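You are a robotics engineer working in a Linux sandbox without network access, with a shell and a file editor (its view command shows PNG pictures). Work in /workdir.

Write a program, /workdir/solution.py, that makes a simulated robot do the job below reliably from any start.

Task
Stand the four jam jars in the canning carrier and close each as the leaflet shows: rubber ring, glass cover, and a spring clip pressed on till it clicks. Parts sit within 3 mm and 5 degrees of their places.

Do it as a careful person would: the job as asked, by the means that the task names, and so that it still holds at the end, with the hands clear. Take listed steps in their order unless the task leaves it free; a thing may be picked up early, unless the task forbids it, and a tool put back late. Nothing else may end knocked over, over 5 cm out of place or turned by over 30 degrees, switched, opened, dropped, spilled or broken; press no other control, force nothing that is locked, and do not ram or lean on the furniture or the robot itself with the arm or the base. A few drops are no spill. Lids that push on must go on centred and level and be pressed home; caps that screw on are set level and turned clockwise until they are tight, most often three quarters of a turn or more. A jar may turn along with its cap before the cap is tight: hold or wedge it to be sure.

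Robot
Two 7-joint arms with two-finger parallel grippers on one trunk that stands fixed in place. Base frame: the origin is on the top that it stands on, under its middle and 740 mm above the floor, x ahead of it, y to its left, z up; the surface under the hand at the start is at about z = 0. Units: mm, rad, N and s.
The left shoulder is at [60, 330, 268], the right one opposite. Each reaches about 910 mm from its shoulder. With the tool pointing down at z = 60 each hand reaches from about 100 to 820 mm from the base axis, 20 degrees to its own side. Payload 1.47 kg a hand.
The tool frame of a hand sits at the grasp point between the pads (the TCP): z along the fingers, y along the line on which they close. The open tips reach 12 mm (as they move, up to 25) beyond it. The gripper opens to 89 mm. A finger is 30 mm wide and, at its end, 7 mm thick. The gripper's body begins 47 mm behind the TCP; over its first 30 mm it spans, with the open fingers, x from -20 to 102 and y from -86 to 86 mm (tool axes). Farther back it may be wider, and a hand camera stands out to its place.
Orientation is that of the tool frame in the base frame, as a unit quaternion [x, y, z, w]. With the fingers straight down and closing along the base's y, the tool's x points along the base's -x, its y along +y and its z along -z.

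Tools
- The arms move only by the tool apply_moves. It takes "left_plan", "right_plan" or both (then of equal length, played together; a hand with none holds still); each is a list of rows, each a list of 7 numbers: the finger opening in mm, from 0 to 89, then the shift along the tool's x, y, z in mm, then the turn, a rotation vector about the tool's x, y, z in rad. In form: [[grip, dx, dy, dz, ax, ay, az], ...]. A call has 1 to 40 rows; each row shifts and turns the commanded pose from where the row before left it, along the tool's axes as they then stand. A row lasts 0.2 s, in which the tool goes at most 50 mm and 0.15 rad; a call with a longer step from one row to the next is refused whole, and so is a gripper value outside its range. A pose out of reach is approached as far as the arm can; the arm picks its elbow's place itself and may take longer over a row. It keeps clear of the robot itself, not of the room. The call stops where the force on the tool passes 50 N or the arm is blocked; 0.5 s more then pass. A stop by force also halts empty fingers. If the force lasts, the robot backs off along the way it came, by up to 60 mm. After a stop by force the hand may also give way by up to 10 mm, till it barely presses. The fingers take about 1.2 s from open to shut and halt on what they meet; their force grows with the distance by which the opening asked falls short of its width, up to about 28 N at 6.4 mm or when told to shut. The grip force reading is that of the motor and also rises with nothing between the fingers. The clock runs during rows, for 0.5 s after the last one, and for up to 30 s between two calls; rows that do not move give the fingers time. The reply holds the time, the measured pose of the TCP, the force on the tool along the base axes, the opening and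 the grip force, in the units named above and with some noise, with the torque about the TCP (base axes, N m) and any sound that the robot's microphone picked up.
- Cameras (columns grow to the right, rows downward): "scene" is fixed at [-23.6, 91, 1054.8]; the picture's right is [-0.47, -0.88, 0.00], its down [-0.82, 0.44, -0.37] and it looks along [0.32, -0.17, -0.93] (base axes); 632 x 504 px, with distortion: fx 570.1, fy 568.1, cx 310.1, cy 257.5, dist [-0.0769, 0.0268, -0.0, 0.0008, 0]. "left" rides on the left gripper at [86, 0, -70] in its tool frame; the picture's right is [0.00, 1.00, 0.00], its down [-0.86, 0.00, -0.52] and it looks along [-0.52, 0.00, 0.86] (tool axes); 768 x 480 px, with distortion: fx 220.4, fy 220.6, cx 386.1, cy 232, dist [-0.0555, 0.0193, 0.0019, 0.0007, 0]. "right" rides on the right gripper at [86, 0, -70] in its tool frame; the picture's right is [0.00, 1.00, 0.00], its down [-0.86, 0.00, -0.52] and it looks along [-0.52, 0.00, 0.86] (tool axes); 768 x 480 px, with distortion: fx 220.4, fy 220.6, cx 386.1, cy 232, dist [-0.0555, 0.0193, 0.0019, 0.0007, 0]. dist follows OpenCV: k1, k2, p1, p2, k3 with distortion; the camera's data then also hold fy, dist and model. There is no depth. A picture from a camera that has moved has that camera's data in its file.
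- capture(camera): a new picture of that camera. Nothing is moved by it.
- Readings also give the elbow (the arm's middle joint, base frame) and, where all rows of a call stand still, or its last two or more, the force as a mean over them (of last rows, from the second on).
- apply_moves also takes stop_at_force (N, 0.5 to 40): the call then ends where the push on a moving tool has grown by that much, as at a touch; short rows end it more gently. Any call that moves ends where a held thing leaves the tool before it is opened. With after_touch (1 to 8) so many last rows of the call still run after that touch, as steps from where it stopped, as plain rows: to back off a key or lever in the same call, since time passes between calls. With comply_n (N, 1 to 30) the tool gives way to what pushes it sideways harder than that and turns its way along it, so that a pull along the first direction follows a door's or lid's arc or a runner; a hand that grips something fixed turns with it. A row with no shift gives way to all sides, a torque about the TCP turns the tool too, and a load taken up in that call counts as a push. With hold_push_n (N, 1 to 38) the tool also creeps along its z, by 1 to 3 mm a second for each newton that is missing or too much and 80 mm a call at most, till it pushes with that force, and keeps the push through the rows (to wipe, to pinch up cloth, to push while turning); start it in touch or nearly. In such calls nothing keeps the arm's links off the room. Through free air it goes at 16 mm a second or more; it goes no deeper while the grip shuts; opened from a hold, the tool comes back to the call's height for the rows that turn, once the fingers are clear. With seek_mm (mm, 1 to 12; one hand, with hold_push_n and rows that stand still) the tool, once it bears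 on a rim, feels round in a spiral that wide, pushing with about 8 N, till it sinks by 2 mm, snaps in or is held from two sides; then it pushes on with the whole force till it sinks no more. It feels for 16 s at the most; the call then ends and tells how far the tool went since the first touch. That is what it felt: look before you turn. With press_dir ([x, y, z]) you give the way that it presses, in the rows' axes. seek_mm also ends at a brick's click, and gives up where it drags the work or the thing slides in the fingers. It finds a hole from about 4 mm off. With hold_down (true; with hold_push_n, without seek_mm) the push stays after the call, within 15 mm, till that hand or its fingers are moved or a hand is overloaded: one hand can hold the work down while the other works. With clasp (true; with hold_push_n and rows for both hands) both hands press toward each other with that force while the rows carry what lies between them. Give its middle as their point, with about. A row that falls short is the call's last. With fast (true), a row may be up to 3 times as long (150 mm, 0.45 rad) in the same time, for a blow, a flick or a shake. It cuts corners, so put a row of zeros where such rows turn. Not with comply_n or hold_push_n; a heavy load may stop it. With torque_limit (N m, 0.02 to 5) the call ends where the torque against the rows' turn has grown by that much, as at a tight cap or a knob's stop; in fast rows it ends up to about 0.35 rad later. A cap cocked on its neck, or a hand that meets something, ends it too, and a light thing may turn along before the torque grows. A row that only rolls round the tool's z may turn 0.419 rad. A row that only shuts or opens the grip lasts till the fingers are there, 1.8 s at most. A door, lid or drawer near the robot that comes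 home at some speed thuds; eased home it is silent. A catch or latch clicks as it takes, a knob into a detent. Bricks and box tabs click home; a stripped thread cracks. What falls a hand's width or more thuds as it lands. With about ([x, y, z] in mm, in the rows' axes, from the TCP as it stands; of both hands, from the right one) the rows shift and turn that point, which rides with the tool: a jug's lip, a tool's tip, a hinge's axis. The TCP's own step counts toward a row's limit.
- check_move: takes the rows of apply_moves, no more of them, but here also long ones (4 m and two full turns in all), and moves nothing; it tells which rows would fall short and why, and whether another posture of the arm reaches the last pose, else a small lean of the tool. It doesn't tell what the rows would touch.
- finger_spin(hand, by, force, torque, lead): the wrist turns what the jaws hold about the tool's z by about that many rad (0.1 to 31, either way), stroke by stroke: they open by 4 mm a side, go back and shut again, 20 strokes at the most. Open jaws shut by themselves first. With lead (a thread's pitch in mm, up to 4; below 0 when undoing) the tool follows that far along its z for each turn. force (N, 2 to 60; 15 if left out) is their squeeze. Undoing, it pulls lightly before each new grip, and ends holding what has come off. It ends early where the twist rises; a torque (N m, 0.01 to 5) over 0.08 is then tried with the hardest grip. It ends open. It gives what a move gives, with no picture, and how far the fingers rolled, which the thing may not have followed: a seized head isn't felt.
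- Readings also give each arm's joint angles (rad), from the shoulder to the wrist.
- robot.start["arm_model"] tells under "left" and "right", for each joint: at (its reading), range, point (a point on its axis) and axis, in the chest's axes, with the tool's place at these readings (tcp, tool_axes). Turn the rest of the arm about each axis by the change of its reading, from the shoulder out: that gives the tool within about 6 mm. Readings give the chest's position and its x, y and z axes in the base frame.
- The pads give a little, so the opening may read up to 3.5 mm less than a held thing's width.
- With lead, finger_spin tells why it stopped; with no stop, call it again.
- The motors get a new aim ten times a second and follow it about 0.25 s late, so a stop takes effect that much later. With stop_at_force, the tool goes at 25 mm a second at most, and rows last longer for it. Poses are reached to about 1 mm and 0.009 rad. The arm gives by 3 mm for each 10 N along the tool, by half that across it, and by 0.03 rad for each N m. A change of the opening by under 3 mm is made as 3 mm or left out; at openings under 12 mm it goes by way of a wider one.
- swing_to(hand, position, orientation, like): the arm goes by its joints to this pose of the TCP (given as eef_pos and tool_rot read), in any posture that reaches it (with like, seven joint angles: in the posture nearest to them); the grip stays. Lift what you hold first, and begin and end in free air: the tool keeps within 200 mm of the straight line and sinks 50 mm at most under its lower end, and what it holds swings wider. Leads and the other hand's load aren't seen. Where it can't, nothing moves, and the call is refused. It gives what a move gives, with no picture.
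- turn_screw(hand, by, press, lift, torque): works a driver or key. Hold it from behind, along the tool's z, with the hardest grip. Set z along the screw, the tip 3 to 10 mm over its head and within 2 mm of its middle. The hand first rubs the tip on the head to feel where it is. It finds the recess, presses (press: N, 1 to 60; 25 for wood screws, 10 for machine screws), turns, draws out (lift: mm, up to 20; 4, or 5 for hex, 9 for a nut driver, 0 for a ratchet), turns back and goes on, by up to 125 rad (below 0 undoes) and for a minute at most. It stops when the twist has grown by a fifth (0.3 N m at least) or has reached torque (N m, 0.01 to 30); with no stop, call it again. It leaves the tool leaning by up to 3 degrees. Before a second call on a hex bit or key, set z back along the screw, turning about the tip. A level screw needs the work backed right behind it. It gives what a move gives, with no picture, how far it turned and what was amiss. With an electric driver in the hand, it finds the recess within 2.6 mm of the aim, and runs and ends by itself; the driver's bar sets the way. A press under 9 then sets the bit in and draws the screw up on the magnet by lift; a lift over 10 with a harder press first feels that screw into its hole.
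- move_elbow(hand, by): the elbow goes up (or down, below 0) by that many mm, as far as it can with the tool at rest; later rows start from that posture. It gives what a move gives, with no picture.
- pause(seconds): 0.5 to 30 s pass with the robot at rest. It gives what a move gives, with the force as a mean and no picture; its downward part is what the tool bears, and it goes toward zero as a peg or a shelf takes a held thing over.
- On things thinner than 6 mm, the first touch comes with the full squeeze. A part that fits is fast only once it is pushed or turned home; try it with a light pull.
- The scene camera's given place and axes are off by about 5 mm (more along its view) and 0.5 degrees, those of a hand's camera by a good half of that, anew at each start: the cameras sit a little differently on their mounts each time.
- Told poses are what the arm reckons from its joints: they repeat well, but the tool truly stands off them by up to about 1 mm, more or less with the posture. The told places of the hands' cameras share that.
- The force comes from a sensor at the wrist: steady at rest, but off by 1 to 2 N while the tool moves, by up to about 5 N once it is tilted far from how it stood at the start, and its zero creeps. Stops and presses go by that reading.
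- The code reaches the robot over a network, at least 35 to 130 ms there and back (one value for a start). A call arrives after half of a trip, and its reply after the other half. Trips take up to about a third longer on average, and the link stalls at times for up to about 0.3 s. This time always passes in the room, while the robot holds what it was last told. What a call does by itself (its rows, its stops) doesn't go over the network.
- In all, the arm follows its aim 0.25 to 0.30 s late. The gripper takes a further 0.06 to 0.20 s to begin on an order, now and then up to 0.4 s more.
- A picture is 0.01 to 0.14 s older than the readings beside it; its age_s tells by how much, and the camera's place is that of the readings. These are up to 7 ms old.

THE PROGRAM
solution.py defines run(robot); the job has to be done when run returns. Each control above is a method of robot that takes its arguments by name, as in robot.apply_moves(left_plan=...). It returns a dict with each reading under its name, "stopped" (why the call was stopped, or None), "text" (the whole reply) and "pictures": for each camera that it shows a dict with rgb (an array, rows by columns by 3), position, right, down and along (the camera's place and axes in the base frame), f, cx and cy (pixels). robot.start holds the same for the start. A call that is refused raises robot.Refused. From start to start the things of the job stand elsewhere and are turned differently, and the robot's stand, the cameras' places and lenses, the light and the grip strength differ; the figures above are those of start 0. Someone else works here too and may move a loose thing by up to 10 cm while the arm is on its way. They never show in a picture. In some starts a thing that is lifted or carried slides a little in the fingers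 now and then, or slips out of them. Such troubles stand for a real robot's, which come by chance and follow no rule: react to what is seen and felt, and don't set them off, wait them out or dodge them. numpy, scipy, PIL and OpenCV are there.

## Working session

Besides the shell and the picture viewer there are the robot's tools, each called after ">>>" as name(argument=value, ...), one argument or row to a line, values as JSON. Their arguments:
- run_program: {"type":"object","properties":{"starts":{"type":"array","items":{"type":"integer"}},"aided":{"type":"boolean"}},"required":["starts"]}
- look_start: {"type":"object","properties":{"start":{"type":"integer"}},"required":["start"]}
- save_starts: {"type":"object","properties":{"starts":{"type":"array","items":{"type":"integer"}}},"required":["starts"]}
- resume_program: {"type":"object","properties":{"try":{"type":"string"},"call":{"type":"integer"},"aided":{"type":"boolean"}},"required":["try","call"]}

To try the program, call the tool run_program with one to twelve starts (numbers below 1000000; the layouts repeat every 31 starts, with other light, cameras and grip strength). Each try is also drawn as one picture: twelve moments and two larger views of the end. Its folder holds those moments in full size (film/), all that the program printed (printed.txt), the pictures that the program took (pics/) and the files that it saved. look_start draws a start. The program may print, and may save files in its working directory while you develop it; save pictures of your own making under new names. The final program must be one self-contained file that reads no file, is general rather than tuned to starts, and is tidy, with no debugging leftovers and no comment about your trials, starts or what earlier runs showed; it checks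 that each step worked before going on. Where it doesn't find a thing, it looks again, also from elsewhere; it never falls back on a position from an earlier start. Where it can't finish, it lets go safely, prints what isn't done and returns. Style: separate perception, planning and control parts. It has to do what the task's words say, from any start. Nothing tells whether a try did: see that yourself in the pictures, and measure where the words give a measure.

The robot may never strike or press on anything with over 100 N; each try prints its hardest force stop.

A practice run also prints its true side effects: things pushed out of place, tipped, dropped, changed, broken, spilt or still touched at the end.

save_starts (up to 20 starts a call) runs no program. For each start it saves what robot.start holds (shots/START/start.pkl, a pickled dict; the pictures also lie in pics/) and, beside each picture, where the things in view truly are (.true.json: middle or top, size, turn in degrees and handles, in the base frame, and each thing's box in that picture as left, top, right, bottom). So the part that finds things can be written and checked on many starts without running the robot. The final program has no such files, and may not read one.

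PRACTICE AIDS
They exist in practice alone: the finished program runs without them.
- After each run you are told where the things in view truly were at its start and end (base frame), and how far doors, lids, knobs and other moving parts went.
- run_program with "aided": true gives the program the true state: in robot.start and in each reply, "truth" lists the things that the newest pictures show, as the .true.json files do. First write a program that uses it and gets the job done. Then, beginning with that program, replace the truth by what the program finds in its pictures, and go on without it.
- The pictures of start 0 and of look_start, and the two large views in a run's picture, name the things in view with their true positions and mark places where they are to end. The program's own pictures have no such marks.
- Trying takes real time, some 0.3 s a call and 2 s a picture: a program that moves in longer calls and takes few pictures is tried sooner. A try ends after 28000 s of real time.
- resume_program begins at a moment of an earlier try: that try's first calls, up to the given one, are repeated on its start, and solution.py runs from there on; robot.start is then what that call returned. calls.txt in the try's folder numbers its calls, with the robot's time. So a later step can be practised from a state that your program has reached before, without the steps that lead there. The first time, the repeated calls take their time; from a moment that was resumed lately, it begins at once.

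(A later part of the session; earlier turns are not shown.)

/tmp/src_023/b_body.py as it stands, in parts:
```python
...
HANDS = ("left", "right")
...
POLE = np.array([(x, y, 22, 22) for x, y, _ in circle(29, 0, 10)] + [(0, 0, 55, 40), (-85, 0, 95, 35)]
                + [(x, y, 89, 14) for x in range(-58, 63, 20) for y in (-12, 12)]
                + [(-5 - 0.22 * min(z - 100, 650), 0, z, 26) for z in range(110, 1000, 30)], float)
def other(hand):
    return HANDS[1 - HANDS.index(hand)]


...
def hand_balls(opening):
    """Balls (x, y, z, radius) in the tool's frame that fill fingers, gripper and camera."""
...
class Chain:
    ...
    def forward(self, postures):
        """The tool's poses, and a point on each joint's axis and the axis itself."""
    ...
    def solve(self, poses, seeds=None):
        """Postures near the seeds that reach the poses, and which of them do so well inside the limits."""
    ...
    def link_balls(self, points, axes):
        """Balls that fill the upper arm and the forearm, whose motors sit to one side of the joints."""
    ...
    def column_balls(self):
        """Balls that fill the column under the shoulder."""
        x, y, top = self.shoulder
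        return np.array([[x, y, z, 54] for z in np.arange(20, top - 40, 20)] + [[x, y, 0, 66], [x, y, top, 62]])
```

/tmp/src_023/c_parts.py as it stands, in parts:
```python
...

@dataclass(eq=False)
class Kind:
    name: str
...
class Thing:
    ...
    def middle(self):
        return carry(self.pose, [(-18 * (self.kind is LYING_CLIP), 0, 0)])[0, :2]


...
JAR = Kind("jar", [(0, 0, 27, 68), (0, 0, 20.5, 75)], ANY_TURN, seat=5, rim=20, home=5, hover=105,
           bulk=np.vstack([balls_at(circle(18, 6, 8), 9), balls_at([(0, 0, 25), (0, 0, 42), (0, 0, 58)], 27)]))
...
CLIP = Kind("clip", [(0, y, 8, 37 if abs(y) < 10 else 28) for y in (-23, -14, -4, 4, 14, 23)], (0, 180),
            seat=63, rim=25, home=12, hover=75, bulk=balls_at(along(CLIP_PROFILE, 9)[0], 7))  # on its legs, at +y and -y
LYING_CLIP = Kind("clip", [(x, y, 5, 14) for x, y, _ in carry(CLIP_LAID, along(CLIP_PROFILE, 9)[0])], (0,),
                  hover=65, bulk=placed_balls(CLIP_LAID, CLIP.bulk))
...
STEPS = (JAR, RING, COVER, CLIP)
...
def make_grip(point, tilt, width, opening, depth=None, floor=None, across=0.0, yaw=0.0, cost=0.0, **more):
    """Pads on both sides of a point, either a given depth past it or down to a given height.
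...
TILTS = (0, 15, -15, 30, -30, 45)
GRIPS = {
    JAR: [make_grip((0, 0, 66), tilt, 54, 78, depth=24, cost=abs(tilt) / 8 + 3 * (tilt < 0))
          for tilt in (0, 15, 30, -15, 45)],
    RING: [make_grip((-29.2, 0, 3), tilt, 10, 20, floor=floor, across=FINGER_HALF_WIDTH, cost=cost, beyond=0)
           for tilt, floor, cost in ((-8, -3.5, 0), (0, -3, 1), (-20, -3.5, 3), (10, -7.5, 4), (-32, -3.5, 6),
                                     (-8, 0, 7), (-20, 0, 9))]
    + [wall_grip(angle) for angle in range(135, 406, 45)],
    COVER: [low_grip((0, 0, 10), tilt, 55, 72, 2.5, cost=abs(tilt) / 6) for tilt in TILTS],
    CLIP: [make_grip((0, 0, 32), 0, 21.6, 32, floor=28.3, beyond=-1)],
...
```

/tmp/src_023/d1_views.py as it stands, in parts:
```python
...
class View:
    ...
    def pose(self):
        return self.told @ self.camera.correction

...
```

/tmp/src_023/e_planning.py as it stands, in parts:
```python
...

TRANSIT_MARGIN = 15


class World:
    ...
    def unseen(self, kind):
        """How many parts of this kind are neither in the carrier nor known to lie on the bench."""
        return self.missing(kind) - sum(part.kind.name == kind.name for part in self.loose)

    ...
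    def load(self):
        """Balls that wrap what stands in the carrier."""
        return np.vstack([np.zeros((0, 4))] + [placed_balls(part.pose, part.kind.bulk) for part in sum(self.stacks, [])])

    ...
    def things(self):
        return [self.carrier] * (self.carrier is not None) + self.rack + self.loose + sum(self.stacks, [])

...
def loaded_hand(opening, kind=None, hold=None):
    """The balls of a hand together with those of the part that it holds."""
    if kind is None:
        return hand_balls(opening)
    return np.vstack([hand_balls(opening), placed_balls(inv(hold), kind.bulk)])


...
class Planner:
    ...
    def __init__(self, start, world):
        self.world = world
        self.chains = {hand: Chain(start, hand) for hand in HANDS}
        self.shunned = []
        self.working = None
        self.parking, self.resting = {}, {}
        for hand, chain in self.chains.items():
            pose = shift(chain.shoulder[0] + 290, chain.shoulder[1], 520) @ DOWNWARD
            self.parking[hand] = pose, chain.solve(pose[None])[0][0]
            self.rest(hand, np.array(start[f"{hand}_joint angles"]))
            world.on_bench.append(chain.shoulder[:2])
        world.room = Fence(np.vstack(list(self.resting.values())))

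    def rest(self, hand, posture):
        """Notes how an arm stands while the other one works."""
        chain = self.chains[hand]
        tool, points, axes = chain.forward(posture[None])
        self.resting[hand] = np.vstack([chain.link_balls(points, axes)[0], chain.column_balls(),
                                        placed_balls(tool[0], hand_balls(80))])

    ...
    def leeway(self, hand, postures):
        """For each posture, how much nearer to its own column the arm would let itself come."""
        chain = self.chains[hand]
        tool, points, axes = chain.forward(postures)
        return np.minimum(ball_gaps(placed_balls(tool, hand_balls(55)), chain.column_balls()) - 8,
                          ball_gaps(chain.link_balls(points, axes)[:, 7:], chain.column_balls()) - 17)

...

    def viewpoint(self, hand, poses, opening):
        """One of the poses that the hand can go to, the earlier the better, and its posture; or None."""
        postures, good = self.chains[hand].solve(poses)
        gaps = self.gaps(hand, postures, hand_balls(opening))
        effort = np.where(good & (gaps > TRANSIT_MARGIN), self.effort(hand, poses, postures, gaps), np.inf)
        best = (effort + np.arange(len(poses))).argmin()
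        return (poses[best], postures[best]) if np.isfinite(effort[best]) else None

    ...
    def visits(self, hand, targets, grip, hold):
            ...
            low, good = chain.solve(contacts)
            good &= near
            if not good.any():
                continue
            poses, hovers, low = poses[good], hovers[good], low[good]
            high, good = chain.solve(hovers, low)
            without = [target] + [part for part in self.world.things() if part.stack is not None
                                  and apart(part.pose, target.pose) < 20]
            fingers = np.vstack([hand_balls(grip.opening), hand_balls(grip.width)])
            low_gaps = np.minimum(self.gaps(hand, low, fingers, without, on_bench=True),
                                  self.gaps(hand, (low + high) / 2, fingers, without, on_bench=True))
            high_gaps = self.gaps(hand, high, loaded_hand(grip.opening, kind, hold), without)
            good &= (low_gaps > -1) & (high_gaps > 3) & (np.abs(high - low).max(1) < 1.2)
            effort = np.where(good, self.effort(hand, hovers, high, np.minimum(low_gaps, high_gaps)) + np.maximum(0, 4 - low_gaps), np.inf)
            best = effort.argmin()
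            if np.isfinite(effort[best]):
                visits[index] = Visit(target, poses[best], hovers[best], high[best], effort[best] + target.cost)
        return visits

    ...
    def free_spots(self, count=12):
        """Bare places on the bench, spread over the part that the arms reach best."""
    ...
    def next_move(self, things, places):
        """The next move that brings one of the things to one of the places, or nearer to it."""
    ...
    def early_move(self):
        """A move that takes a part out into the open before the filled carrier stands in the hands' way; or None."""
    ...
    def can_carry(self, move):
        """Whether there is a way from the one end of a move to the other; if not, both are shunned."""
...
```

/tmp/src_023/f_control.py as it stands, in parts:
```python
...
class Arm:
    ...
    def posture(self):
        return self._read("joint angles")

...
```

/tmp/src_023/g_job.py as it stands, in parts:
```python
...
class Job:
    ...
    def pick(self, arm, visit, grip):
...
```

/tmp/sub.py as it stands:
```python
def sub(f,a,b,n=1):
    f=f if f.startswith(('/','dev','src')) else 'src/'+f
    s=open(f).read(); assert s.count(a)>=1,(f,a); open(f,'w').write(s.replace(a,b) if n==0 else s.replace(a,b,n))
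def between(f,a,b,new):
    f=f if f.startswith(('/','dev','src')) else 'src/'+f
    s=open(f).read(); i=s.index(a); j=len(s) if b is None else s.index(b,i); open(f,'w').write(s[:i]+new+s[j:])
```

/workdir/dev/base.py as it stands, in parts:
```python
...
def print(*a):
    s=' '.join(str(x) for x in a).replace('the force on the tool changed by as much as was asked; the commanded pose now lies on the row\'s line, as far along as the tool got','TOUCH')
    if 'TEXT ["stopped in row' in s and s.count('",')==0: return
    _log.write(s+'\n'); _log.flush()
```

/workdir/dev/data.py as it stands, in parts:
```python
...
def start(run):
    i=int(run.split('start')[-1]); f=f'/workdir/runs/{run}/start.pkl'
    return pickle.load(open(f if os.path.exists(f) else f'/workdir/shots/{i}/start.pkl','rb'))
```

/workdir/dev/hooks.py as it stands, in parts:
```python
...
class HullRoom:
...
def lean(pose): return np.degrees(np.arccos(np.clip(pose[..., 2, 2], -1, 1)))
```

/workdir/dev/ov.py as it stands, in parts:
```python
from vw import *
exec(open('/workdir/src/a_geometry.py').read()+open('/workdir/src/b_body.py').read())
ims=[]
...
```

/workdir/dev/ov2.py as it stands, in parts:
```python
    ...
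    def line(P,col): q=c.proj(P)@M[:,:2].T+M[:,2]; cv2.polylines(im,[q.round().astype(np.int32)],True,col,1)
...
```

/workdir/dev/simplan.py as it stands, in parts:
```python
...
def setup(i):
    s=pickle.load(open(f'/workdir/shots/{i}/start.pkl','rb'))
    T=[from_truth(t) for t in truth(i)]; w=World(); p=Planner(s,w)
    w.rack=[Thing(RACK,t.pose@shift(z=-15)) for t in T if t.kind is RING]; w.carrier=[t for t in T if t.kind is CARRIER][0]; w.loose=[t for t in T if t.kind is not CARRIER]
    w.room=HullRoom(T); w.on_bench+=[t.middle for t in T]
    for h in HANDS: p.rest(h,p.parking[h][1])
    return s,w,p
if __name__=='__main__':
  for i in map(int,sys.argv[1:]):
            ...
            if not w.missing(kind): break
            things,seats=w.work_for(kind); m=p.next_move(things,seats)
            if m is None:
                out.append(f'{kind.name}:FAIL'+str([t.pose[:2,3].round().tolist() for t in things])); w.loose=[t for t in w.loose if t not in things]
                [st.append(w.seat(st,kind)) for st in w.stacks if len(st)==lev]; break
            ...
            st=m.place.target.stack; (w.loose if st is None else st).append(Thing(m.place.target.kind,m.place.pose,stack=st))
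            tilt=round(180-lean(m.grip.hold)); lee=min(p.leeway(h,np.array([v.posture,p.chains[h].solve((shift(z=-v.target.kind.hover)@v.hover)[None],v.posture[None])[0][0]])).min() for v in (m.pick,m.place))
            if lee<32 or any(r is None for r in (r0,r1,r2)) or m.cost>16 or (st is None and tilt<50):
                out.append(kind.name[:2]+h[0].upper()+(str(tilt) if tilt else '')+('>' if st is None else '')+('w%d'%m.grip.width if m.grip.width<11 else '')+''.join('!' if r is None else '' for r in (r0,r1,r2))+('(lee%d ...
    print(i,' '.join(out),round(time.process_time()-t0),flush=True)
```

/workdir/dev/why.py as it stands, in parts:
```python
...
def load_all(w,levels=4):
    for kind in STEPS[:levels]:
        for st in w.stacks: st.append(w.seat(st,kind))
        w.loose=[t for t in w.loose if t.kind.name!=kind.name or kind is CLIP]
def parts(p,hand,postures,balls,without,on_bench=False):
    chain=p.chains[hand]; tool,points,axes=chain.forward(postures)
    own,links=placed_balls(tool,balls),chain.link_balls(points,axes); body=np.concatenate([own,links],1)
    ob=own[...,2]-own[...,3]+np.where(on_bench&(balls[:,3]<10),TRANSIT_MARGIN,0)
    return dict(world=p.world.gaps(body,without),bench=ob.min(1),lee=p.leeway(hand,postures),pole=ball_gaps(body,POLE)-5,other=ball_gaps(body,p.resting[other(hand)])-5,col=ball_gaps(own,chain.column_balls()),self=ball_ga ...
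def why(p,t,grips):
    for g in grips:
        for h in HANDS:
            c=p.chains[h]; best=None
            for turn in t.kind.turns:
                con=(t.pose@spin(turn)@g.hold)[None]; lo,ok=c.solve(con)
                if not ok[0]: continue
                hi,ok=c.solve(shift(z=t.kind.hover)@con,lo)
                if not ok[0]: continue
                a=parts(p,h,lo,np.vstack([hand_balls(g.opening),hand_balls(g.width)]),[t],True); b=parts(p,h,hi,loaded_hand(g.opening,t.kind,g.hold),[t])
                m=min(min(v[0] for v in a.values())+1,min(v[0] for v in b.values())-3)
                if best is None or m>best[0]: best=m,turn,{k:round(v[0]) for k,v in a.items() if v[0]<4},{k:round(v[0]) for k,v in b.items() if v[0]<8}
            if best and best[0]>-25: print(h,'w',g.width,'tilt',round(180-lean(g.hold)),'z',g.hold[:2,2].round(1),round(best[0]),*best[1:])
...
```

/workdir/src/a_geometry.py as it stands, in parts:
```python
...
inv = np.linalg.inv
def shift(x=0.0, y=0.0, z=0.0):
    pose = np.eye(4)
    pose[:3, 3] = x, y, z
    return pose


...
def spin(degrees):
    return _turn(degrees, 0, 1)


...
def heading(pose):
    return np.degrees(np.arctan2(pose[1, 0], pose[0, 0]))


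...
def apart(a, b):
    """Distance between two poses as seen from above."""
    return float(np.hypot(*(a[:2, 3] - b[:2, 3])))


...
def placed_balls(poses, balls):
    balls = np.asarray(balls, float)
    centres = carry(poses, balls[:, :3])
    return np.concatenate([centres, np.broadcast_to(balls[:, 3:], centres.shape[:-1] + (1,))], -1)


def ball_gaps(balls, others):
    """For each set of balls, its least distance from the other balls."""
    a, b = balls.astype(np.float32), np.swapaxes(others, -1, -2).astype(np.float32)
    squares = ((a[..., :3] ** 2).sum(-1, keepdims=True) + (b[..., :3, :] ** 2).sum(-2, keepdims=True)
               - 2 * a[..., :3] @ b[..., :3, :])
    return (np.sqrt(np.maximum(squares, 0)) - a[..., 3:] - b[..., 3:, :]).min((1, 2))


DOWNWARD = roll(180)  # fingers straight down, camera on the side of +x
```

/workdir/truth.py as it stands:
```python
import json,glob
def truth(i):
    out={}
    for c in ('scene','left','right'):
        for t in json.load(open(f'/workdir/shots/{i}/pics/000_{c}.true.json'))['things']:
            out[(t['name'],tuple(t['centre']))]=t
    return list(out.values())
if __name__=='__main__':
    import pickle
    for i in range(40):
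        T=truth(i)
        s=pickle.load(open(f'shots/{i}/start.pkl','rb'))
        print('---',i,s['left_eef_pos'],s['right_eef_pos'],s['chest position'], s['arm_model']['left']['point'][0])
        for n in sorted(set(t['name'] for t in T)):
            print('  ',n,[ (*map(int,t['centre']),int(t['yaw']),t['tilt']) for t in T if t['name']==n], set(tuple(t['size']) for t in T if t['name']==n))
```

```bash
cd /workdir && cat > dev/t_85.py <<'EOF'
__name__='x'; exec(open('/workdir/dev/why.py').read().split("if __name__=='__main__':\n    s,w")[0])
s,w,p=setup(23); load_all(w); p.working='left'
for st in w.stacks:
    t=st.pop(); print(t.pose[:2,3])
    for h in HANDS:
        c=p.chains[h]
        for turn in (0,180):
            con=(t.pose@spin(turn)@GRIPS[CLIP][0].hold)[None]; lo,ok=c.solve(con); hi,ok2=c.solve(shift(z=75)@con,lo)
            a=parts(p,h,lo,hand_balls(32),list(st),True); b=parts(p,h,hi,loaded_hand(32,CLIP,GRIPS[CLIP][0].hold),list(st))
            print('  ',h,turn,ok,ok2,lo[0],{k:round(v[0]) for k,v in a.items() if v[0]<25},{k:round(v[0]) for k,v in b.items() if v[0]<25})
    st.append(t)
EOF
python3 dev/t_85.py | sed 's/  */ /g'
```

```text
[122.84 197.18]
 left 0 [False] [ True] [ 1.13 -1.44 0. 3.09 0. 1.37 -1.98] {'world': 19, 'lee': 10} {'lee': 14}
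 left 180 [False] [ True] [ 1.13 -1.44 0. 3.09 0. 1.37 1.16] {'world': 19, 'lee': 10} {'lee': 14}
 right 0 [ True] [ True] [ 1.45 0.33 0. 1.95 0. 0.86 -1.72] {'other': -18} {'other': -21}
 right 180 [ True] [ True] [ 1.45 0.33 -0. 1.95 0. 0.86 1.42] {'other': -18} {'other': -21}
[208.18 200.16]
 left 0 [False] [ True] [ 0.72 -0.97 0. 3.09 0. 1.02 -2.39] {'lee': 10} {}
 left 180 [False] [ True] [ 0.72 -0.97 0. 3.09 0. 1.02 0.75] {'lee': 10} {}
 right 0 [ True] [ True] [ 1.3 0.39 0. 1.86 0. 0.89 -1.88] {} {'other': -3}
 right 180 [ True] [ True] [ 1.3 0.39 -0. 1.86 0. 0.89 1.26] {} {}
[125.82 111.84]
 left 0 [ True] [ True] [ 1.28 -0.76 0. 3.01 0. 0.9 -1.83] {} {}
 left 180 [ True] [ True] [ 1.28 -0.76 0. 3.01 0. 0.9 1.31] {} {}
 right 0 [ True] [ True] [ 1.42 0.08 0. 2.29 0. 0.77 -1.75] {} {}
 right 180 [ True] [ True] [ 1.42 0.08 -0. 2.29 0. 0.77 1.39] {} {}
[211.16 114.82]
 left 0 [ True] [ True] [ 0.96 -0.58 0. 2.9 0. 0.81 -2.15] {} {}
 left 180 [ True] [ True] [ 0.96 -0.57 0. 2.9 -0. 0.81 0.99] {} {}
 right 0 [ True] [ True] [ 1.24 0.15 0. 2.2 0. 0.79 -1.93] {} {}
 right 180 [ True] [ True] [ 1.24 0.15 -0. 2.2 0. 0.79 1.21] {} {}
```

```bash
cd /workdir && grep -n "gaps(\|leeway(\|loaded_hand\|shun" src/*.py dev/simplan.py dev/live.py | grep -v "world.gaps\|ball_gaps(" | cut -c1-170; cat dev/sub.py
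```

```text
src/d4_room.py:12:    def gaps(self, balls):
src/d4_room.py:23:    def gaps(self, balls):
src/e_planning.py:83:    def gaps(self, balls, without=()):
src/e_planning.py:85:        gaps = np.full(balls.shape[:2], np.inf) if self.room is None else self.room.gaps(balls) - 5
src/e_planning.py:96:def loaded_hand(opening, kind=None, hold=None):
src/e_planning.py:148:        self.shunned = []
src/e_planning.py:171:    def leeway(self, hand, postures):
src/e_planning.py:178:    def gaps(self, hand, postures, balls, without=(), on_bench=False):
src/e_planning.py:189:    def shun(self, hand, pose):
src/e_planning.py:191:        self.shunned.append((hand, pose))
src/e_planning.py:196:                  + np.maximum(0, 32 - self.leeway(hand, postures)) / 3)
src/e_planning.py:197:        for pose in (pose for shunning, pose in self.shunned if shunning == hand):
src/e_planning.py:205:        gaps = self.gaps(hand, postures, hand_balls(opening))
src/e_planning.py:252:            low_gaps = np.minimum(self.gaps(hand, low, fingers, without, on_bench=True),
src/e_planning.py:253:                                  self.gaps(hand, (low + high) / 2, fingers, without, on_bench=True))
src/e_planning.py:254:            high_gaps = self.gaps(hand, high, loaded_hand(grip.opening, kind, hold), without)
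src/e_planning.py:369:        chain, balls, nodes = self.chains[hand], loaded_hand(opening, kind, hold), np.array([start, goal])
src/e_planning.py:371:        ends, end_gaps = chain.forward(nodes)[0], self.gaps(hand, nodes, balls)
src/e_planning.py:381:                    and all((self.gaps(hand, postures[part], balls) >= needed[part]).all()
src/e_planning.py:385:            nodes = np.vstack([nodes, postures[good & (self.gaps(hand, postures, balls) > TRANSIT_MARGIN)]])
src/e_planning.py:392:        """Whether there is a way from the one end of a move to the other; if not, both are shunned."""
src/e_planning.py:396:        self.shun(move.hand, pick.hover)
src/e_planning.py:397:        self.shun(move.hand, place.hover)
src/f_control.py:88:            self.planner.shun(self.hand, self.station)
src/f_control.py:175:            self.planner.shun(self.hand, pose)
src/g_job.py:294:        self.planner.shunned.clear()
dev/simplan.py:28:            tilt=round(180-lean(m.grip.hold)); lee=min(p.leeway(h,np.array([v.posture,p.chains[h].solve((shift(z=-v.target.kind.hover)@v.hover)[None],v.
def sub(f,a,b,n=1):
    f=f if f.startswith(('/','dev','src')) else 'src/'+f
    s=open(f).read(); assert s.count(a)>=1,(f,a); open(f,'w').write(s.replace(a,b) if n==0 else s.replace(a,b,n))
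def between(f,a,b,new):
    f=f if f.startswith(('/','dev','src')) else 'src/'+f
    s=open(f).read(); i=s.index(a); j=len(s) if b is None else s.index(b,i); open(f,'w').write(s[:i]+new+s[j:])
```

```bash
cd /workdir && python3 - <<'EOF'
exec(open('dev/sub.py').read())
s=open('src/b_body.py').read()
s=s.rstrip('\n')+'''

    def keep_out(self):
        """Balls round the column that the robot lets no hand into."""
        x, y, top = self.shoulder
        return np.array([[x, y, z, np.interp(z, (60, 120, 240, top), (83, 73, 72, 66))] for z in np.arange(20, top, 15)])
'''
open('src/b_body.py','w').write(s)
between('e_planning.py','def loaded_hand','@dataclass\nclass Visit','''def load_balls(kind, hold):
    """The balls of a held part, if any, in the tool's frame."""
    return NO_BALLS if kind is None else placed_balls(inv(hold), kind.bulk)


''')
sub('e_planning.py','TRANSIT_MARGIN = 15\n','TRANSIT_MARGIN = 15\nNO_BALLS = np.zeros((0, 4))\n')
sub('e_planning.py','np.vstack([np.zeros((0, 4))] + [placed','np.vstack([NO_BALLS] + [placed')
sub('e_planning.py','''        self.shunned = []
''','''        self.keep_out = np.vstack([chain.keep_out() for chain in self.chains.values()])
        self.shunned = []
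''')
between('e_planning.py','    def leeway(self','    def viewpoint','''    def leeway(self, hand, postures, opening):
        """For each posture, how much nearer to the columns the arm would let itself come; it reckons with a slim hand."""
        chain = self.chains[hand]
        tool, points, axes = chain.forward(postures)
        return np.minimum(ball_gaps(placed_balls(tool, hand_balls(opening) * [1, 1, 1, 0.6]), self.keep_out),
                          ball_gaps(chain.link_balls(points, axes)[:, 7:], chain.column_balls()) - 17)

    def gaps(self, hand, postures, opening, load=NO_BALLS, without=(), on_bench=False):
        """For each posture, the least distance of arm, hand and load from anything else."""
        chain, balls = self.chains[hand], np.vstack([hand_balls(opening), load])
        tool, points, axes = chain.forward(postures)
        own, links = placed_balls(tool, balls), chain.link_balls(points, axes)
        body = np.concatenate([own, links], 1)
        over_bench = own[..., 2] - own[..., 3] + np.where(on_bench & (balls[:, 3] < 10), TRANSIT_MARGIN, 0)
        return np.min([self.world.gaps(body, without), over_bench.min(1), self.leeway(hand, postures, opening),
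                       ball_gaps(body, np.vstack([POLE, self.resting[other(hand)]])) - 5,
                       ball_gaps(own, chain.column_balls()), ball_gaps(own, links[:, :4])], 0)

    def shun(self, hand, pose):
        """Rules out a pose that has not worked out, and those near it."""
        self.shunned.append((hand, pose))

    def effort(self, hand, poses, postures, gaps, opening):
        effort = (np.abs(postures) @ [0, 0, 1.5, 0, 0.5, 0, 0.3] + 4 * np.maximum(0, 1 - postures[:, 3])
                  + 3 * np.maximum(0, np.abs(postures[:, 6]) - 2.6)
                  + np.maximum(0, 25 - gaps) / 8 + np.maximum(0, 4 - gaps)
                  + np.maximum(0, 28 - self.leeway(hand, postures, opening)) / 3)
        for pose in (pose for shunning, pose in self.shunned if shunning == hand):
            unlike = np.abs(poses - pose)
            effort[(unlike[:, :3, :3].max((1, 2)) < 0.2) & (unlike[:, :3, 3].max(1) < 25)] = np.inf
        return effort

''')
sub('e_planning.py','''        gaps = self.gaps(hand, postures, hand_balls(opening))
        effort = np.where(good & (gaps > TRANSIT_MARGIN), self.effort(hand, poses, postures, gaps), np.inf)
''','''        gaps = self.gaps(hand, postures, opening)
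        effort = np.where(good & (gaps > TRANSIT_MARGIN), self.effort(hand, poses, postures, gaps, opening), np.inf)
''')
between('e_planning.py','            fingers = np.vstack([hand_balls(grip.opening)','            best = effort.argmin()','''            low_gaps = np.min([self.gaps(hand, postures, opening, without=without, on_bench=True) for postures, opening
                               in ((low, grip.width), (low, grip.opening), ((low + high) / 2, grip.opening))], 0)
            high_gaps = self.gaps(hand, high, grip.opening, load_balls(kind, hold), without)
            good &= (low_gaps > -1) & (high_gaps > 3) & (np.abs(high - low).max(1) < 1.2)
            effort = np.where(good, self.effort(hand, hovers, high, np.minimum(low_gaps, high_gaps), grip.opening), np.inf)
''')
sub('e_planning.py','chain, balls, nodes = self.chains[hand], loaded_hand(opening, kind, hold), np.array([start, goal])\n','chain, nodes = self.chains[hand], np.array([start, goal])\n        gaps = functools.partial(self.gaps, hand, opening=opening, load=load_balls(kind, hold))\n')
sub('e_planning.py','self.gaps(hand, nodes, balls)','gaps(nodes)')
sub('e_planning.py','''all((self.gaps(hand, postures[part], balls) >= needed[part]).all()
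                            for part in (slice(2, None, 6), slice(None))))''','''all((gaps(postures[part]) >= needed[part]).all() for part in (slice(2, None, 6), slice(None))))''')
sub('e_planning.py','self.gaps(hand, postures, balls) > TRANSIT','gaps(postures) > TRANSIT')
sub('c_parts.py','for tilt in (0, 15, 30, -15, 45)]','for tilt in (0, 15, 30, -15, 45, 60)]')
sub('dev/why.py','loaded_hand(g.opening,t.kind,g.hold),[t])','np.vstack([hand_balls(g.opening),load_balls(t.kind,g.hold)]),[t],False,g.opening)')
sub('dev/why.py','[t],True);','[t],True,g.opening);')
sub('dev/why.py','without,on_bench=False):','without,on_bench=False,opening=55):')
sub('dev/why.py','p.leeway(hand,postures)','p.leeway(hand,postures,opening)')
sub('dev/simplan.py',"v.posture[None])[0][0]])).min()","v.posture[None])[0][0]]),m.grip.opening).min()")
sub('dev/simplan.py',"m=p.next_move(things,seats)","m=(None if any(w.stacks) else p.early_move()) or p.next_move(things,seats)")
sub('dev/simplan.py',"lee<32","lee<20",0)
sub('dev/simplan.py',"kind.name[:2]+h[0]","m.pick.target.kind.name[:2]+h[0]")
EOF
cat > dev/t_70.py <<'EOF'
__name__='x'; exec(open('/workdir/dev/why.py').read().split("if __name__=='__main__':\n    s,w")[0])
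s,w,p=setup(8); t=[t for t in w.loose if t.kind is JAR and t.middle[0]<170][0]; w.loose=[x for x in w.loose if x.kind is not JAR]+[t]
G=[make_grip((0, 0, 66), tilt, 54, 70, depth=24) for tilt in (0,15,30,45,60,75,-15,-30)]
why(p,t,GRIPS[JAR]); print('narrow'); why(p,t,G)
for g in G[1:6]:
  for turn in range(165,256,15):
    c=p.chains['left']; con=(t.pose@spin(turn)@g.hold)[None]; lo,ok=c.solve(con); hi,ok2=c.solve(shift(z=105)@con,lo); print(round(180-lean(g.hold)),turn,ok[0],ok2[0],lo[0,3].round(2),hi[0,3].round(2),p.leeway('left',np.r_[lo,hi],70).round(),end=' | ')
  print()
EOF
python3 dev/t_70.py | sed 's/  */ /g'
```

```text
right w 54 tilt 15 z [ 0.3 -0. ] -17 150 {'lee': -18, 'other': 2} {'lee': -8, 'other': 1}
left w 54 tilt 30 z [ 0.5 -0. ] -12 240 {'lee': -13, 'col': 0} {'lee': -5, 'col': -7, 'self': -4}
right w 54 tilt 30 z [ 0.5 -0. ] -18 150 {'lee': -19, 'other': 3} {'lee': -9, 'other': 3}
right w 54 tilt 15 z [-0.3 -0. ] -17 330 {'lee': -18, 'other': 2} {'lee': -8, 'other': 2}
left w 54 tilt 45 z [ 0.7 -0. ] -18 150 {'lee': -19} {'lee': -10, 'col': 8}
right w 54 tilt 45 z [ 0.7 -0. ] -18 150 {'lee': -19, 'other': 2} {'lee': -10, 'other': 3}
right w 54 tilt 60 z [ 0.9 -0. ] -18 150 {'lee': -19, 'other': 3} {'lee': -10, 'other': 3}
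narrow
right w 54 tilt 15 z [ 0.3 -0. ] -14 150 {'lee': -15, 'other': 3} {'lee': -5, 'other': 1}
left w 54 tilt 30 z [ 0.5 -0. ] -12 165 {'lee': -13} {'lee': -2, 'col': -2}
right w 54 tilt 30 z [ 0.5 -0. ] -15 135 {'lee': -16, 'other': -5} {'lee': -11, 'other': -4}
left w 54 tilt 45 z [ 0.7 -0. ] -15 135 {'lee': -16} {'lee': -7, 'col': 7}
right w 54 tilt 45 z [ 0.7 -0. ] -15 135 {'lee': -16, 'other': 2} {'lee': -7, 'other': 2}
right w 54 tilt 60 z [ 0.9 -0. ] -15 135 {'lee': -16} {'lee': -7, 'other': 5}
right w 54 tilt 75 z [ 1. -0.] -15 135 {'lee': -16} {'lee': -6, 'other': 6}
right w 54 tilt 15 z [-0.3 -0. ] -14 330 {'lee': -15, 'other': 3} {'lee': -5, 'other': 3}
left w 54 tilt 30 z [-0.5 -0. ] 14 30 {} {}
right w 54 tilt 30 z [-0.5 -0. ] -15 315 {'lee': -16, 'other': -5} {'lee': -11, 'other': -4}
15 165 False True 3.09 3.0 [ 10. -12.] | 15 180 False True 3.09 2.99 [ -1. -28.] | 15 195 False False 3.09 2.98 [ -7. -38.] | 15 210 False False 3.09 2.98 [ -7. -38.] | 15 225 False True 3.09 2.98 [ -6. -36.] | 15 240 False True 3.09 2.99 [ 2. -23.] | 15 255 False True 3.09 3.01 [10. -6.] | 
30 165 True True 3.08 2.89 [-13. -2.] | 30 180 True True 3.05 2.87 [-15. -7.] | 30 195 False False 3.03 2.85 [-17. -10.] | 30 210 False False 3.02 2.85 [-16. -8.] | 30 225 False False 3.03 2.85 [-17. -9.] | 30 240 True True 3.06 2.87 [-13. -5.] | 30 255 False True 3.09 2.9 [-14. -4.] | 
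45 165 False True 2.89 2.78 [-13. -4.] | 45 180 False False 2.86 2.74 [-6. 4.] | 45 195 False False 2.84 2.72 [ 4. 14.] | 45 210 False False 2.83 2.72 [12. 21.] | 45 225 False False 2.84 2.73 [ 1. 10.] | 45 240 False True 2.87 2.75 [-9. 1.] | 45 255 True True 2.91 2.79 [-15. -6.] | 
60 165 False True 2.72 2.67 [-14. -4.] | 60 180 False False 2.68 2.63 [-6. 4.] | 60 195 False False 2.65 2.6 [ 4. 14.] | 60 210 False False 2.65 2.6 [11. 21.] | 60 225 False False 2.66 2.61 [ 1. 10.] | 60 240 False False 2.69 2.64 [-9. 1.] | 60 255 False True 2.73 2.69 [-15. -6.] | 
75 165 False False 2.55 2.56 [-12. -3.] | 75 180 False False 2.5 2.52 [-4. 5.] | 75 195 False False 2.48 2.49 [ 6. 15.] | 75 210 False False 2.47 2.49 [13. 23.] | 75 225 False False 2.49 2.5 [ 2. 12.] | 75 240 False False 2.52 2.53 [-7. 2.] | 75 255 False False 2.56 2.58 [-14. -4.] | 
```

```bash
cd /workdir && python3 - <<'EOF'
exec(open('dev/sub.py').read())
sub('c_parts.py','for tilt in (0, 15, 30, -15, 45, 60)]','for tilt in TILTS]')
EOF
(timeout 570 python3 dev/simplan.py 8 30 23 11 0 4 5 10 > /tmp/sp1.txt 2>&1 &  timeout 570 python3 dev/simplan.py 12 13 14 15 17 26 7 6 > /tmp/sp2.txt 2>&1; wait); cat /tmp/sp1.txt /tmp/sp2.txt
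```

```text
8 jaL30(lee15) clL55>(lee12) clL(lee15) clR> clL(lee15) clR> clip:FAIL[] 58
30 jaL30!! riL8w10(lee6) riL30>w6c25 clip:FAIL[] 32
23 jaL(lee13) jaL30(lee18) riL32w10(lee2) coL15(lee17) clL> clR> clip:FAIL[] 80
11 clR30>(lee7) clR> clR> clip:FAIL[] 64
0 clR> clR> clL>w3c17 clip:FAIL[] 84
4 clR> clR15> clip:FAIL[] 67
5 clL15>(lee18) clip:FAIL[] 37
10 clL> clR> clR15>w10 clip:FAIL[] 83
12 riR8w10(lee12) cover:FAIL[] clR> clR30>w10 55
13 jar:FAIL[] clL> clR> clR> 95
14 clR55>(lee19) clR30>(lee8) clip:FAIL[] 30
15 coL15(lee11) clR> clip:FAIL[] 42
17 riR20w10(lee10) riR20w10(lee16) clR> clR> clR30>w10 clip:FAIL[] 95
26 riL20w10(lee6) clL> clL> clip:FAIL[] 64
7 clL> clR> clip:FAIL[] 71
6 riR32w10(lee15) clR> clip:FAIL[] 40
```

```bash
cd /workdir && cat > dev/t_park.py <<'EOF'
__name__='x'; exec(open('/workdir/dev/why.py').read().split("if __name__=='__main__':\n    s,w")[0])
def best(p,t,grips):
    out={}
    for h in HANDS:
        c=p.chains[h]; m=-99
        for g in grips:
            con=np.array([t.pose@spin(turn)@g.hold for turn in t.kind.turns]); lo,ok=c.solve(con); hi,ok2=c.solve(shift(z=t.kind.hover)@con,lo)
            wo=[x for x in p.world.things() if x.stack is not None and apart(x.pose,t.pose)<20]
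            a=p.gaps(h,lo,g.opening,without=wo,on_bench=True); b=p.gaps(h,hi,g.opening,load_balls(t.kind,g.hold),wo)
            m=max(m,np.where(ok&ok2,np.minimum(a+1,b-3),-99).max())
        out[h]=m
    return out
for i in range(31):
    s,w,p=setup(i); load_all(w); line=''
    for turn in (0,-25,-45,-60):
        ch=p.chains['left']; pose=shift(*ch.shoulder[:2],0)@spin(turn)@shift(290,0,520)@DOWNWARD; p.rest('left',ch.solve(pose[None])[0][0]); r=[]
        for st in w.stacks:
            t=st.pop(); r.append(max(best(p,t,GRIPS[CLIP]).values())); st.append(t)
        line+=' %4d'%min(r)
    if min(map(int,line.split()))<20: print(i,w.carrier.pose[:2,3],round(heading(w.carrier.pose)),line)
EOF
python3 dev/t_park.py | sed 's/  */ /g'
```

```text
7 [194. 5.] -22 32 32 32 19
22 [ 165. -156.] 169 -26 -26 -26 -26
23 [167. 156.] 92 -23 4 -13 -39
```

```bash
cd /workdir && cat > dev/t_85.py <<'EOF'
__name__='x'; exec(open('/workdir/dev/why.py').read().split("if __name__=='__main__':\n    s,w")[0])
for i in (22,23):
  s,w,p=setup(i); load_all(w); p.working='left'
  for st in sorted(w.stacks,key=lambda st:np.hypot(st[0].pose[0,3]-60,abs(st[0].pose[1,3])-330))[:2]:
    t=st.pop(); print(i,t.pose[:2,3])
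    for tilt in (0,8,15,25):
      g=make_grip((0,0,32),tilt,21.6,32,floor=28.3,across=-15*(tilt>0))
      for h in HANDS:
        c=p.chains[h]
        for turn in (0,180)[:1+(tilt>0)]:
            con=(t.pose@spin(turn)@g.hold)[None]; lo,ok=c.solve(con); hi,ok2=c.solve(shift(z=75)@con,lo)
            a=parts(p,h,lo,hand_balls(32),list(st),True,32); b=parts(p,h,hi,np.vstack([hand_balls(32),load_balls(CLIP,g.hold)]),list(st),False,32)
            if ok[0] or tilt==0: print('  ',tilt,h,turn,ok,ok2,lo[0] if tilt==0 else '',{k:round(v[0]) for k,v in a.items() if v[0]<15},{k:round(v[0]) for k,v in b.items() if v[0]<15})
    st.append(t)
EOF
python3 dev/t_85.py | sed 's/  */ /g'
```

```text
22 [ 114.94 -189.77]
 0 left 0 [ True] [ True] [ 1.47 0.31 -0. 1.99 0. 0.85 -0.3 ] {'lee': -24, 'other': -18} {'lee': -20, 'other': -45}
 0 right 0 [False] [ True] [ 1.2 -1.4 0. 3.09 0. 1.33 2.96] {'lee': -9, 'col': 4} {'lee': -20, 'col': -20}
 8 left 0 [ True] [ True] {'lee': -25, 'other': -20} {'lee': -17, 'other': -41}
 8 left 180 [ True] [ True] {'other': -27} {'other': -24}
 15 left 0 [ True] [ True] {'lee': -12, 'other': -18} {'lee': -1, 'other': -39}
 15 left 180 [ True] [ True] {'other': -45} {'other': -32}
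 25 left 0 [ True] [ True] {'lee': 10, 'other': -22} {'other': -27}
 25 left 180 [ True] [ True] {'lee': -12, 'other': -63} {'lee': 4, 'other': -49}
22 [ 198.77 -206.06]
 0 left 0 [ True] [ True] [ 1.32 0.4 -0. 1.85 0. 0.89 -0.45] {} {}
 0 right 0 [False] [ True] [ 0.73 -1.05 0. 3.09 -0. 1.07 2.49] {'lee': 9} {}
 8 left 0 [ True] [ True] {} {}
 8 left 180 [ True] [ True] {} {}
 8 right 0 [ True] [ True] {} {}
 15 left 0 [ True] [ True] {} {}
 15 left 180 [ True] [ True] {} {}
 15 right 0 [ True] [ True] {} {}
 25 left 0 [ True] [ True] {} {}
 25 left 180 [ True] [ True] {} {}
 25 right 0 [ True] [ True] {} {}
23 [122.84 197.18]
 0 left 0 [False] [ True] [ 1.13 -1.44 0. 3.09 0. 1.37 -1.98] {'lee': 10} {}
 0 right 0 [ True] [ True] [ 1.45 0.33 0. 1.95 0. 0.86 -1.72] {'other': -18} {'other': -21}
 8 right 0 [ True] [ True] {'other': -14} {'other': -22}
 8 right 180 [ True] [ True] {'other': -25} {'other': -20}
 15 right 0 [ True] [ True] {'other': -7} {'other': -17}
 15 right 180 [ True] [ True] {'other': -41} {'other': -30}
 25 left 0 [ True] [ True] {} {}
 25 right 0 [ True] [ True] {'other': -10} {'other': -14}
 25 right 180 [ True] [ True] {'other': -54} {'other': -43}
23 [208.18 200.16]
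 0 left 0 [False] [ True] [ 0.72 -0.97 0. 3.09 0. 1.02 -2.39] {'lee': 10} {}
 0 right 0 [ True] [ True] [ 1.3 0.39 0. 1.86 0. 0.89 -1.88] {} {'other': -3}
 8 left 0 [ True] [ True] {} {}
 8 right 0 [ True] [ True] {} {'other': -3}
 8 right 180 [ True] [ True] {} {}
 15 left 0 [ True] [ True] {} {}
 15 right 0 [ True] [ True] {} {'other': 10}
 15 right 180 [ True] [ True] {} {}
 25 left 0 [ True] [ True] {} {}
 25 right 0 [ True] [ True] {} {}
 25 right 180 [ True] [ True] {'other': -13} {'other': 9}
```

```bash
cd /workdir && cat > dev/t_park2.py <<'EOF'
__name__='x'; exec(open('/workdir/dev/why.py').read().split("if __name__=='__main__':\n    s,w")[0])
s,w,p=setup(22)
for h,side in (('left',1),('right',-1)):
    o=other(h); c=p.chains[o]; ch=p.chains[h]
    spots=[(115,190),(123,197),(150,200),(180,240),(208,200),(105,203),(57,190),(200,300)]
    T=np.array([shift(x,side*y,z)@spin(side*90+180)@DOWNWARD for x,y in spots for z in (95,170)]); q,ok=c.solve(T); tool,pt,ax=c.forward(q); L=c.link_balls(pt,ax)
    res=[]
    for turn in (-60,-45,-30,-15,0,15,30,45):
        for reach,z in ((290,520),(290,620),(200,560),(200,660),(120,600),(120,700),(380,620)):
            pose=shift(*ch.shoulder[:2],0)@spin(turn)@shift(reach,0,z)@DOWNWARD; qq,good=ch.solve(pose[None])
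            if not good[0]: continue
            p.rest(h,qq[0]); R=p.resting[h]; g=(ball_gaps(L,R)-5).reshape(-1,2).min(1)
            res.append((round(g[:2].min()),turn,reach,z,qq[0,[1,3,5]].round(2),g.round(),'ymax',round((side*R[:,1]+R[:,3]).max()),'xmin',round((R[:,0]-R[:,3]).min()),'pole',round(ball_gaps(R[None],POLE)[0])))
    print(h)
    for r in sorted(res,key=lambda r:-r[0])[:9]+[r for r in res if r[1:4]==(0,290,520)]: print(' ',*r)
EOF
python3 dev/t_park2.py | sed 's/  */ /g'
```

```text
left
 102 -60 120 600 [-0.61 1.33 2.42] [104. 102. 107. 84. 127. 89. 84. 53.] ymax 524 xmin -88 pole 214
 84 -45 120 600 [-0.61 1.33 2.42] [ 86. 84. 94. 84. 127. 72. 68. 53.] ymax 516 xmin -86 pole 201
 77 -60 290 620 [-0.05 0.8 2.39] [82. 77. 68. 52. 56. 81. 75. 51.] ymax 396 xmin -65 pole 214
 75 -45 290 620 [-0.05 0.8 2.39] [77. 75. 86. 79. 94. 61. 56. 52.] ymax 402 xmin -54 pole 201
 68 -45 200 560 [-0.56 1.51 2.19] [73. 68. 65. 46. 58. 67. 68. 31.] ymax 506 xmin -83 pole 201
 68 -30 290 520 [-0.41 1.57 1.99] [70. 68. 73. 50. 45. 56. 55. 28.] ymax 471 xmin -65 pole 192
 68 -30 200 560 [-0.56 1.51 2.19] [70. 68. 77. 69. 83. 56. 55. 46.] ymax 492 xmin -92 pole 192
 68 -30 120 600 [-0.61 1.33 2.42] [ 70. 68. 77. 69. 109. 56. 55. 53.] ymax 499 xmin -105 pole 192
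 55 -30 290 620 [-0.05 0.8 2.39] [ 58. 55. 66. 59. 101. 42. 39. 48.] ymax 419 xmin -39 pole 192
 41 0 290 520 [-0.41 1.57 1.99] [43. 41. 51. 38. 78. 28. 25. 28.] ymax 445 xmin -73 pole 184
right
 84 45 120 600 [-0.61 1.33 2.42] [ 86. 84. 94. 84. 127. 72. 68. 54.] ymax 516 xmin -86 pole 201
 75 45 290 620 [-0.05 0.8 2.39] [77. 75. 86. 79. 94. 61. 56. 52.] ymax 402 xmin -54 pole 201
 68 30 290 520 [-0.41 1.57 1.99] [70. 68. 73. 50. 45. 56. 55. 28.] ymax 471 xmin -65 pole 192
 68 30 200 560 [-0.56 1.51 2.19] [70. 68. 77. 69. 83. 56. 55. 46.] ymax 492 xmin -92 pole 192
 68 30 120 600 [-0.61 1.33 2.42] [ 70. 68. 77. 69. 109. 56. 55. 54.] ymax 499 xmin -105 pole 192
 68 45 200 560 [-0.56 1.51 2.19] [73. 68. 64. 46. 57. 67. 68. 31.] ymax 506 xmin -83 pole 201
 55 30 290 620 [-0.05 0.8 2.39] [ 58. 55. 67. 59. 101. 43. 39. 48.] ymax 419 xmin -39 pole 192
 54 15 290 520 [-0.41 1.57 1.99] [57. 54. 62. 53. 92. 44. 41. 45.] ymax 461 xmin -70 pole 190
 54 15 200 560 [-0.56 1.51 2.19] [57. 54. 62. 53. 92. 44. 46. 45.] ymax 471 xmin -103 pole 190
 41 0 290 520 [-0.41 1.57 1.99] [43. 41. 51. 39. 78. 28. 25. 28.] ymax 445 xmin -73 pole 184
```

```bash
cd /workdir && sed -i 's/L=c.link_balls(pt,ax)$/L=np.concatenate([c.link_balls(pt,ax),placed_balls(tool,hand_balls(32)[:-6])],1)/; s/for h,side in (.*/for h,side in (("left",1),):/; s/for turn in (-60,.*/for turn in (-75,-60,-45,-30,-15,0,45,75):/; s/\[:9\]/[:14]/' dev/t_park2.py && python3 dev/t_park2.py | sed 's/  */ /g'
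```

```text
left
 35 -75 290 620 [-0.05 0.8 2.39] [38. 35. 43. 32. 54. 22. 28. 22.] ymax 397 xmin -72 pole 158
 35 -75 200 560 [-0.56 1.51 2.19] [38. 35. 45. 32. 52. 22. 28. 22.] ymax 508 xmin -82 pole 159
 35 -75 120 600 [-0.61 1.33 2.42] [38. 35. 45. 32. 80. 22. 28. 22.] ymax 522 xmin -83 pole 206
 35 -60 290 620 [-0.05 0.8 2.39] [38. 35. 45. 32. 56. 22. 11. 22.] ymax 396 xmin -65 pole 214
 35 -60 200 560 [-0.56 1.51 2.19] [38. 35. 45. 32. 54. 22. 13. 22.] ymax 511 xmin -86 pole 206
 35 -60 120 600 [-0.61 1.33 2.42] [38. 35. 45. 32. 80. 22. 13. 22.] ymax 524 xmin -88 pole 214
 26 -45 290 520 [-0.41 1.57 1.99] [26. 27. 22. -0. 2. 10. -5. 18.] ymax 476 xmin -75 pole 201
 26 -45 290 620 [-0.05 0.8 2.39] [26. 27. 45. 32. 80. 10. -8. 22.] ymax 402 xmin -54 pole 201
 26 -45 200 560 [-0.56 1.51 2.19] [26. 27. 45. 32. 58. 10. -5. 22.] ymax 506 xmin -83 pole 201
 26 -45 120 600 [-0.61 1.33 2.42] [26. 27. 45. 32. 80. 10. -5. 22.] ymax 516 xmin -86 pole 201
 8 -30 290 520 [-0.41 1.57 1.99] [ 8. 9. 28. 32. 45. -8. -22. 22.] ymax 471 xmin -65 pole 192
 8 -30 290 620 [-0.05 0.8 2.39] [ 8. 9. 28. 32. 80. -8. -27. 22.] ymax 419 xmin -39 pole 192
 8 -30 200 560 [-0.56 1.51 2.19] [ 8. 9. 28. 32. 73. -8. -22. 22.] ymax 492 xmin -92 pole 192
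 8 -30 120 600 [-0.61 1.33 2.42] [ 8. 9. 28. 32. 80. -8. -22. 22.] ymax 499 xmin -105 pole 192
 -22 0 290 520 [-0.41 1.57 1.99] [-21. -22. -6. 5. 43. -37. -42. 22.] ymax 445 xmin -73 pole 184
```

```bash
cd /workdir && python3 - <<'EOF'
exec(open('dev/sub.py').read())
sub('e_planning.py','''            pose = shift(chain.shoulder[0] + 290, chain.shoulder[1], 520) @ DOWNWARD
''','''            # Turned inward, a parked arm takes its shoulder's motor out of the other hand's way.
            inward = -55 * np.sign(chain.shoulder[1])
            pose = shift(*chain.shoulder[:2], 590) @ spin(inward) @ shift(220) @ spin(-inward) @ DOWNWARD
''')
sub('dev/simplan.py',"    w.room=HullRoom(T); w.on_bench+=[t.middle for t in T]\n","""    w.room=HullRoom(T); w.on_bench+=[t.middle for t in T]
    for k in STEPS:
        for _ in range(w.unseen(k)): w.loose.append(Thing({CLIP:LYING_CLIP}.get(k,k),shift(*p.free_spots()[3])))
""")
sub('dev/simplan.py',"            if m is None:\n","""            while m and not p.can_carry(m): out.append('x'); m=p.next_move(things,seats)
            p.shunned.clear()
            if m is None:
""")
s=open('dev/t_park.py').read().replace("for turn in (0,-25,-45,-60):","for turn in (0,):").replace("p.rest('left',ch.solve(pose[None])[0][0]);","").replace('<20:','<25:')
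open('dev/t_park.py','w').write(s)
EOF
python3 dev/t_park.py; python3 - <<'EOF'
import pickle,numpy as np
P=np.array([pickle.load(open(f'/workdir/shots/{i}/start.pkl','rb'))['pictures']['scene']['position'] for i in range(31)]); print(P.min(0),P.max(0))
EOF
(nohup python3 dev/simplan.py 22 23 8 30 11 0 4 5 10 1 2 3 9 16 18 > /tmp/sp1.txt 2>&1 &  nohup python3 dev/simplan.py 12 13 14 15 17 26 7 6 19 20 21 24 25 27 28 29 > /tmp/sp2.txt 2>&1 &) ; sleep 5
```

```text
22 [ 165. -156.] 169    23
23 [167. 156.] 92    23
[ -586.9 -2123.    355. ] [1252.8 1165.3 1578.9]
```

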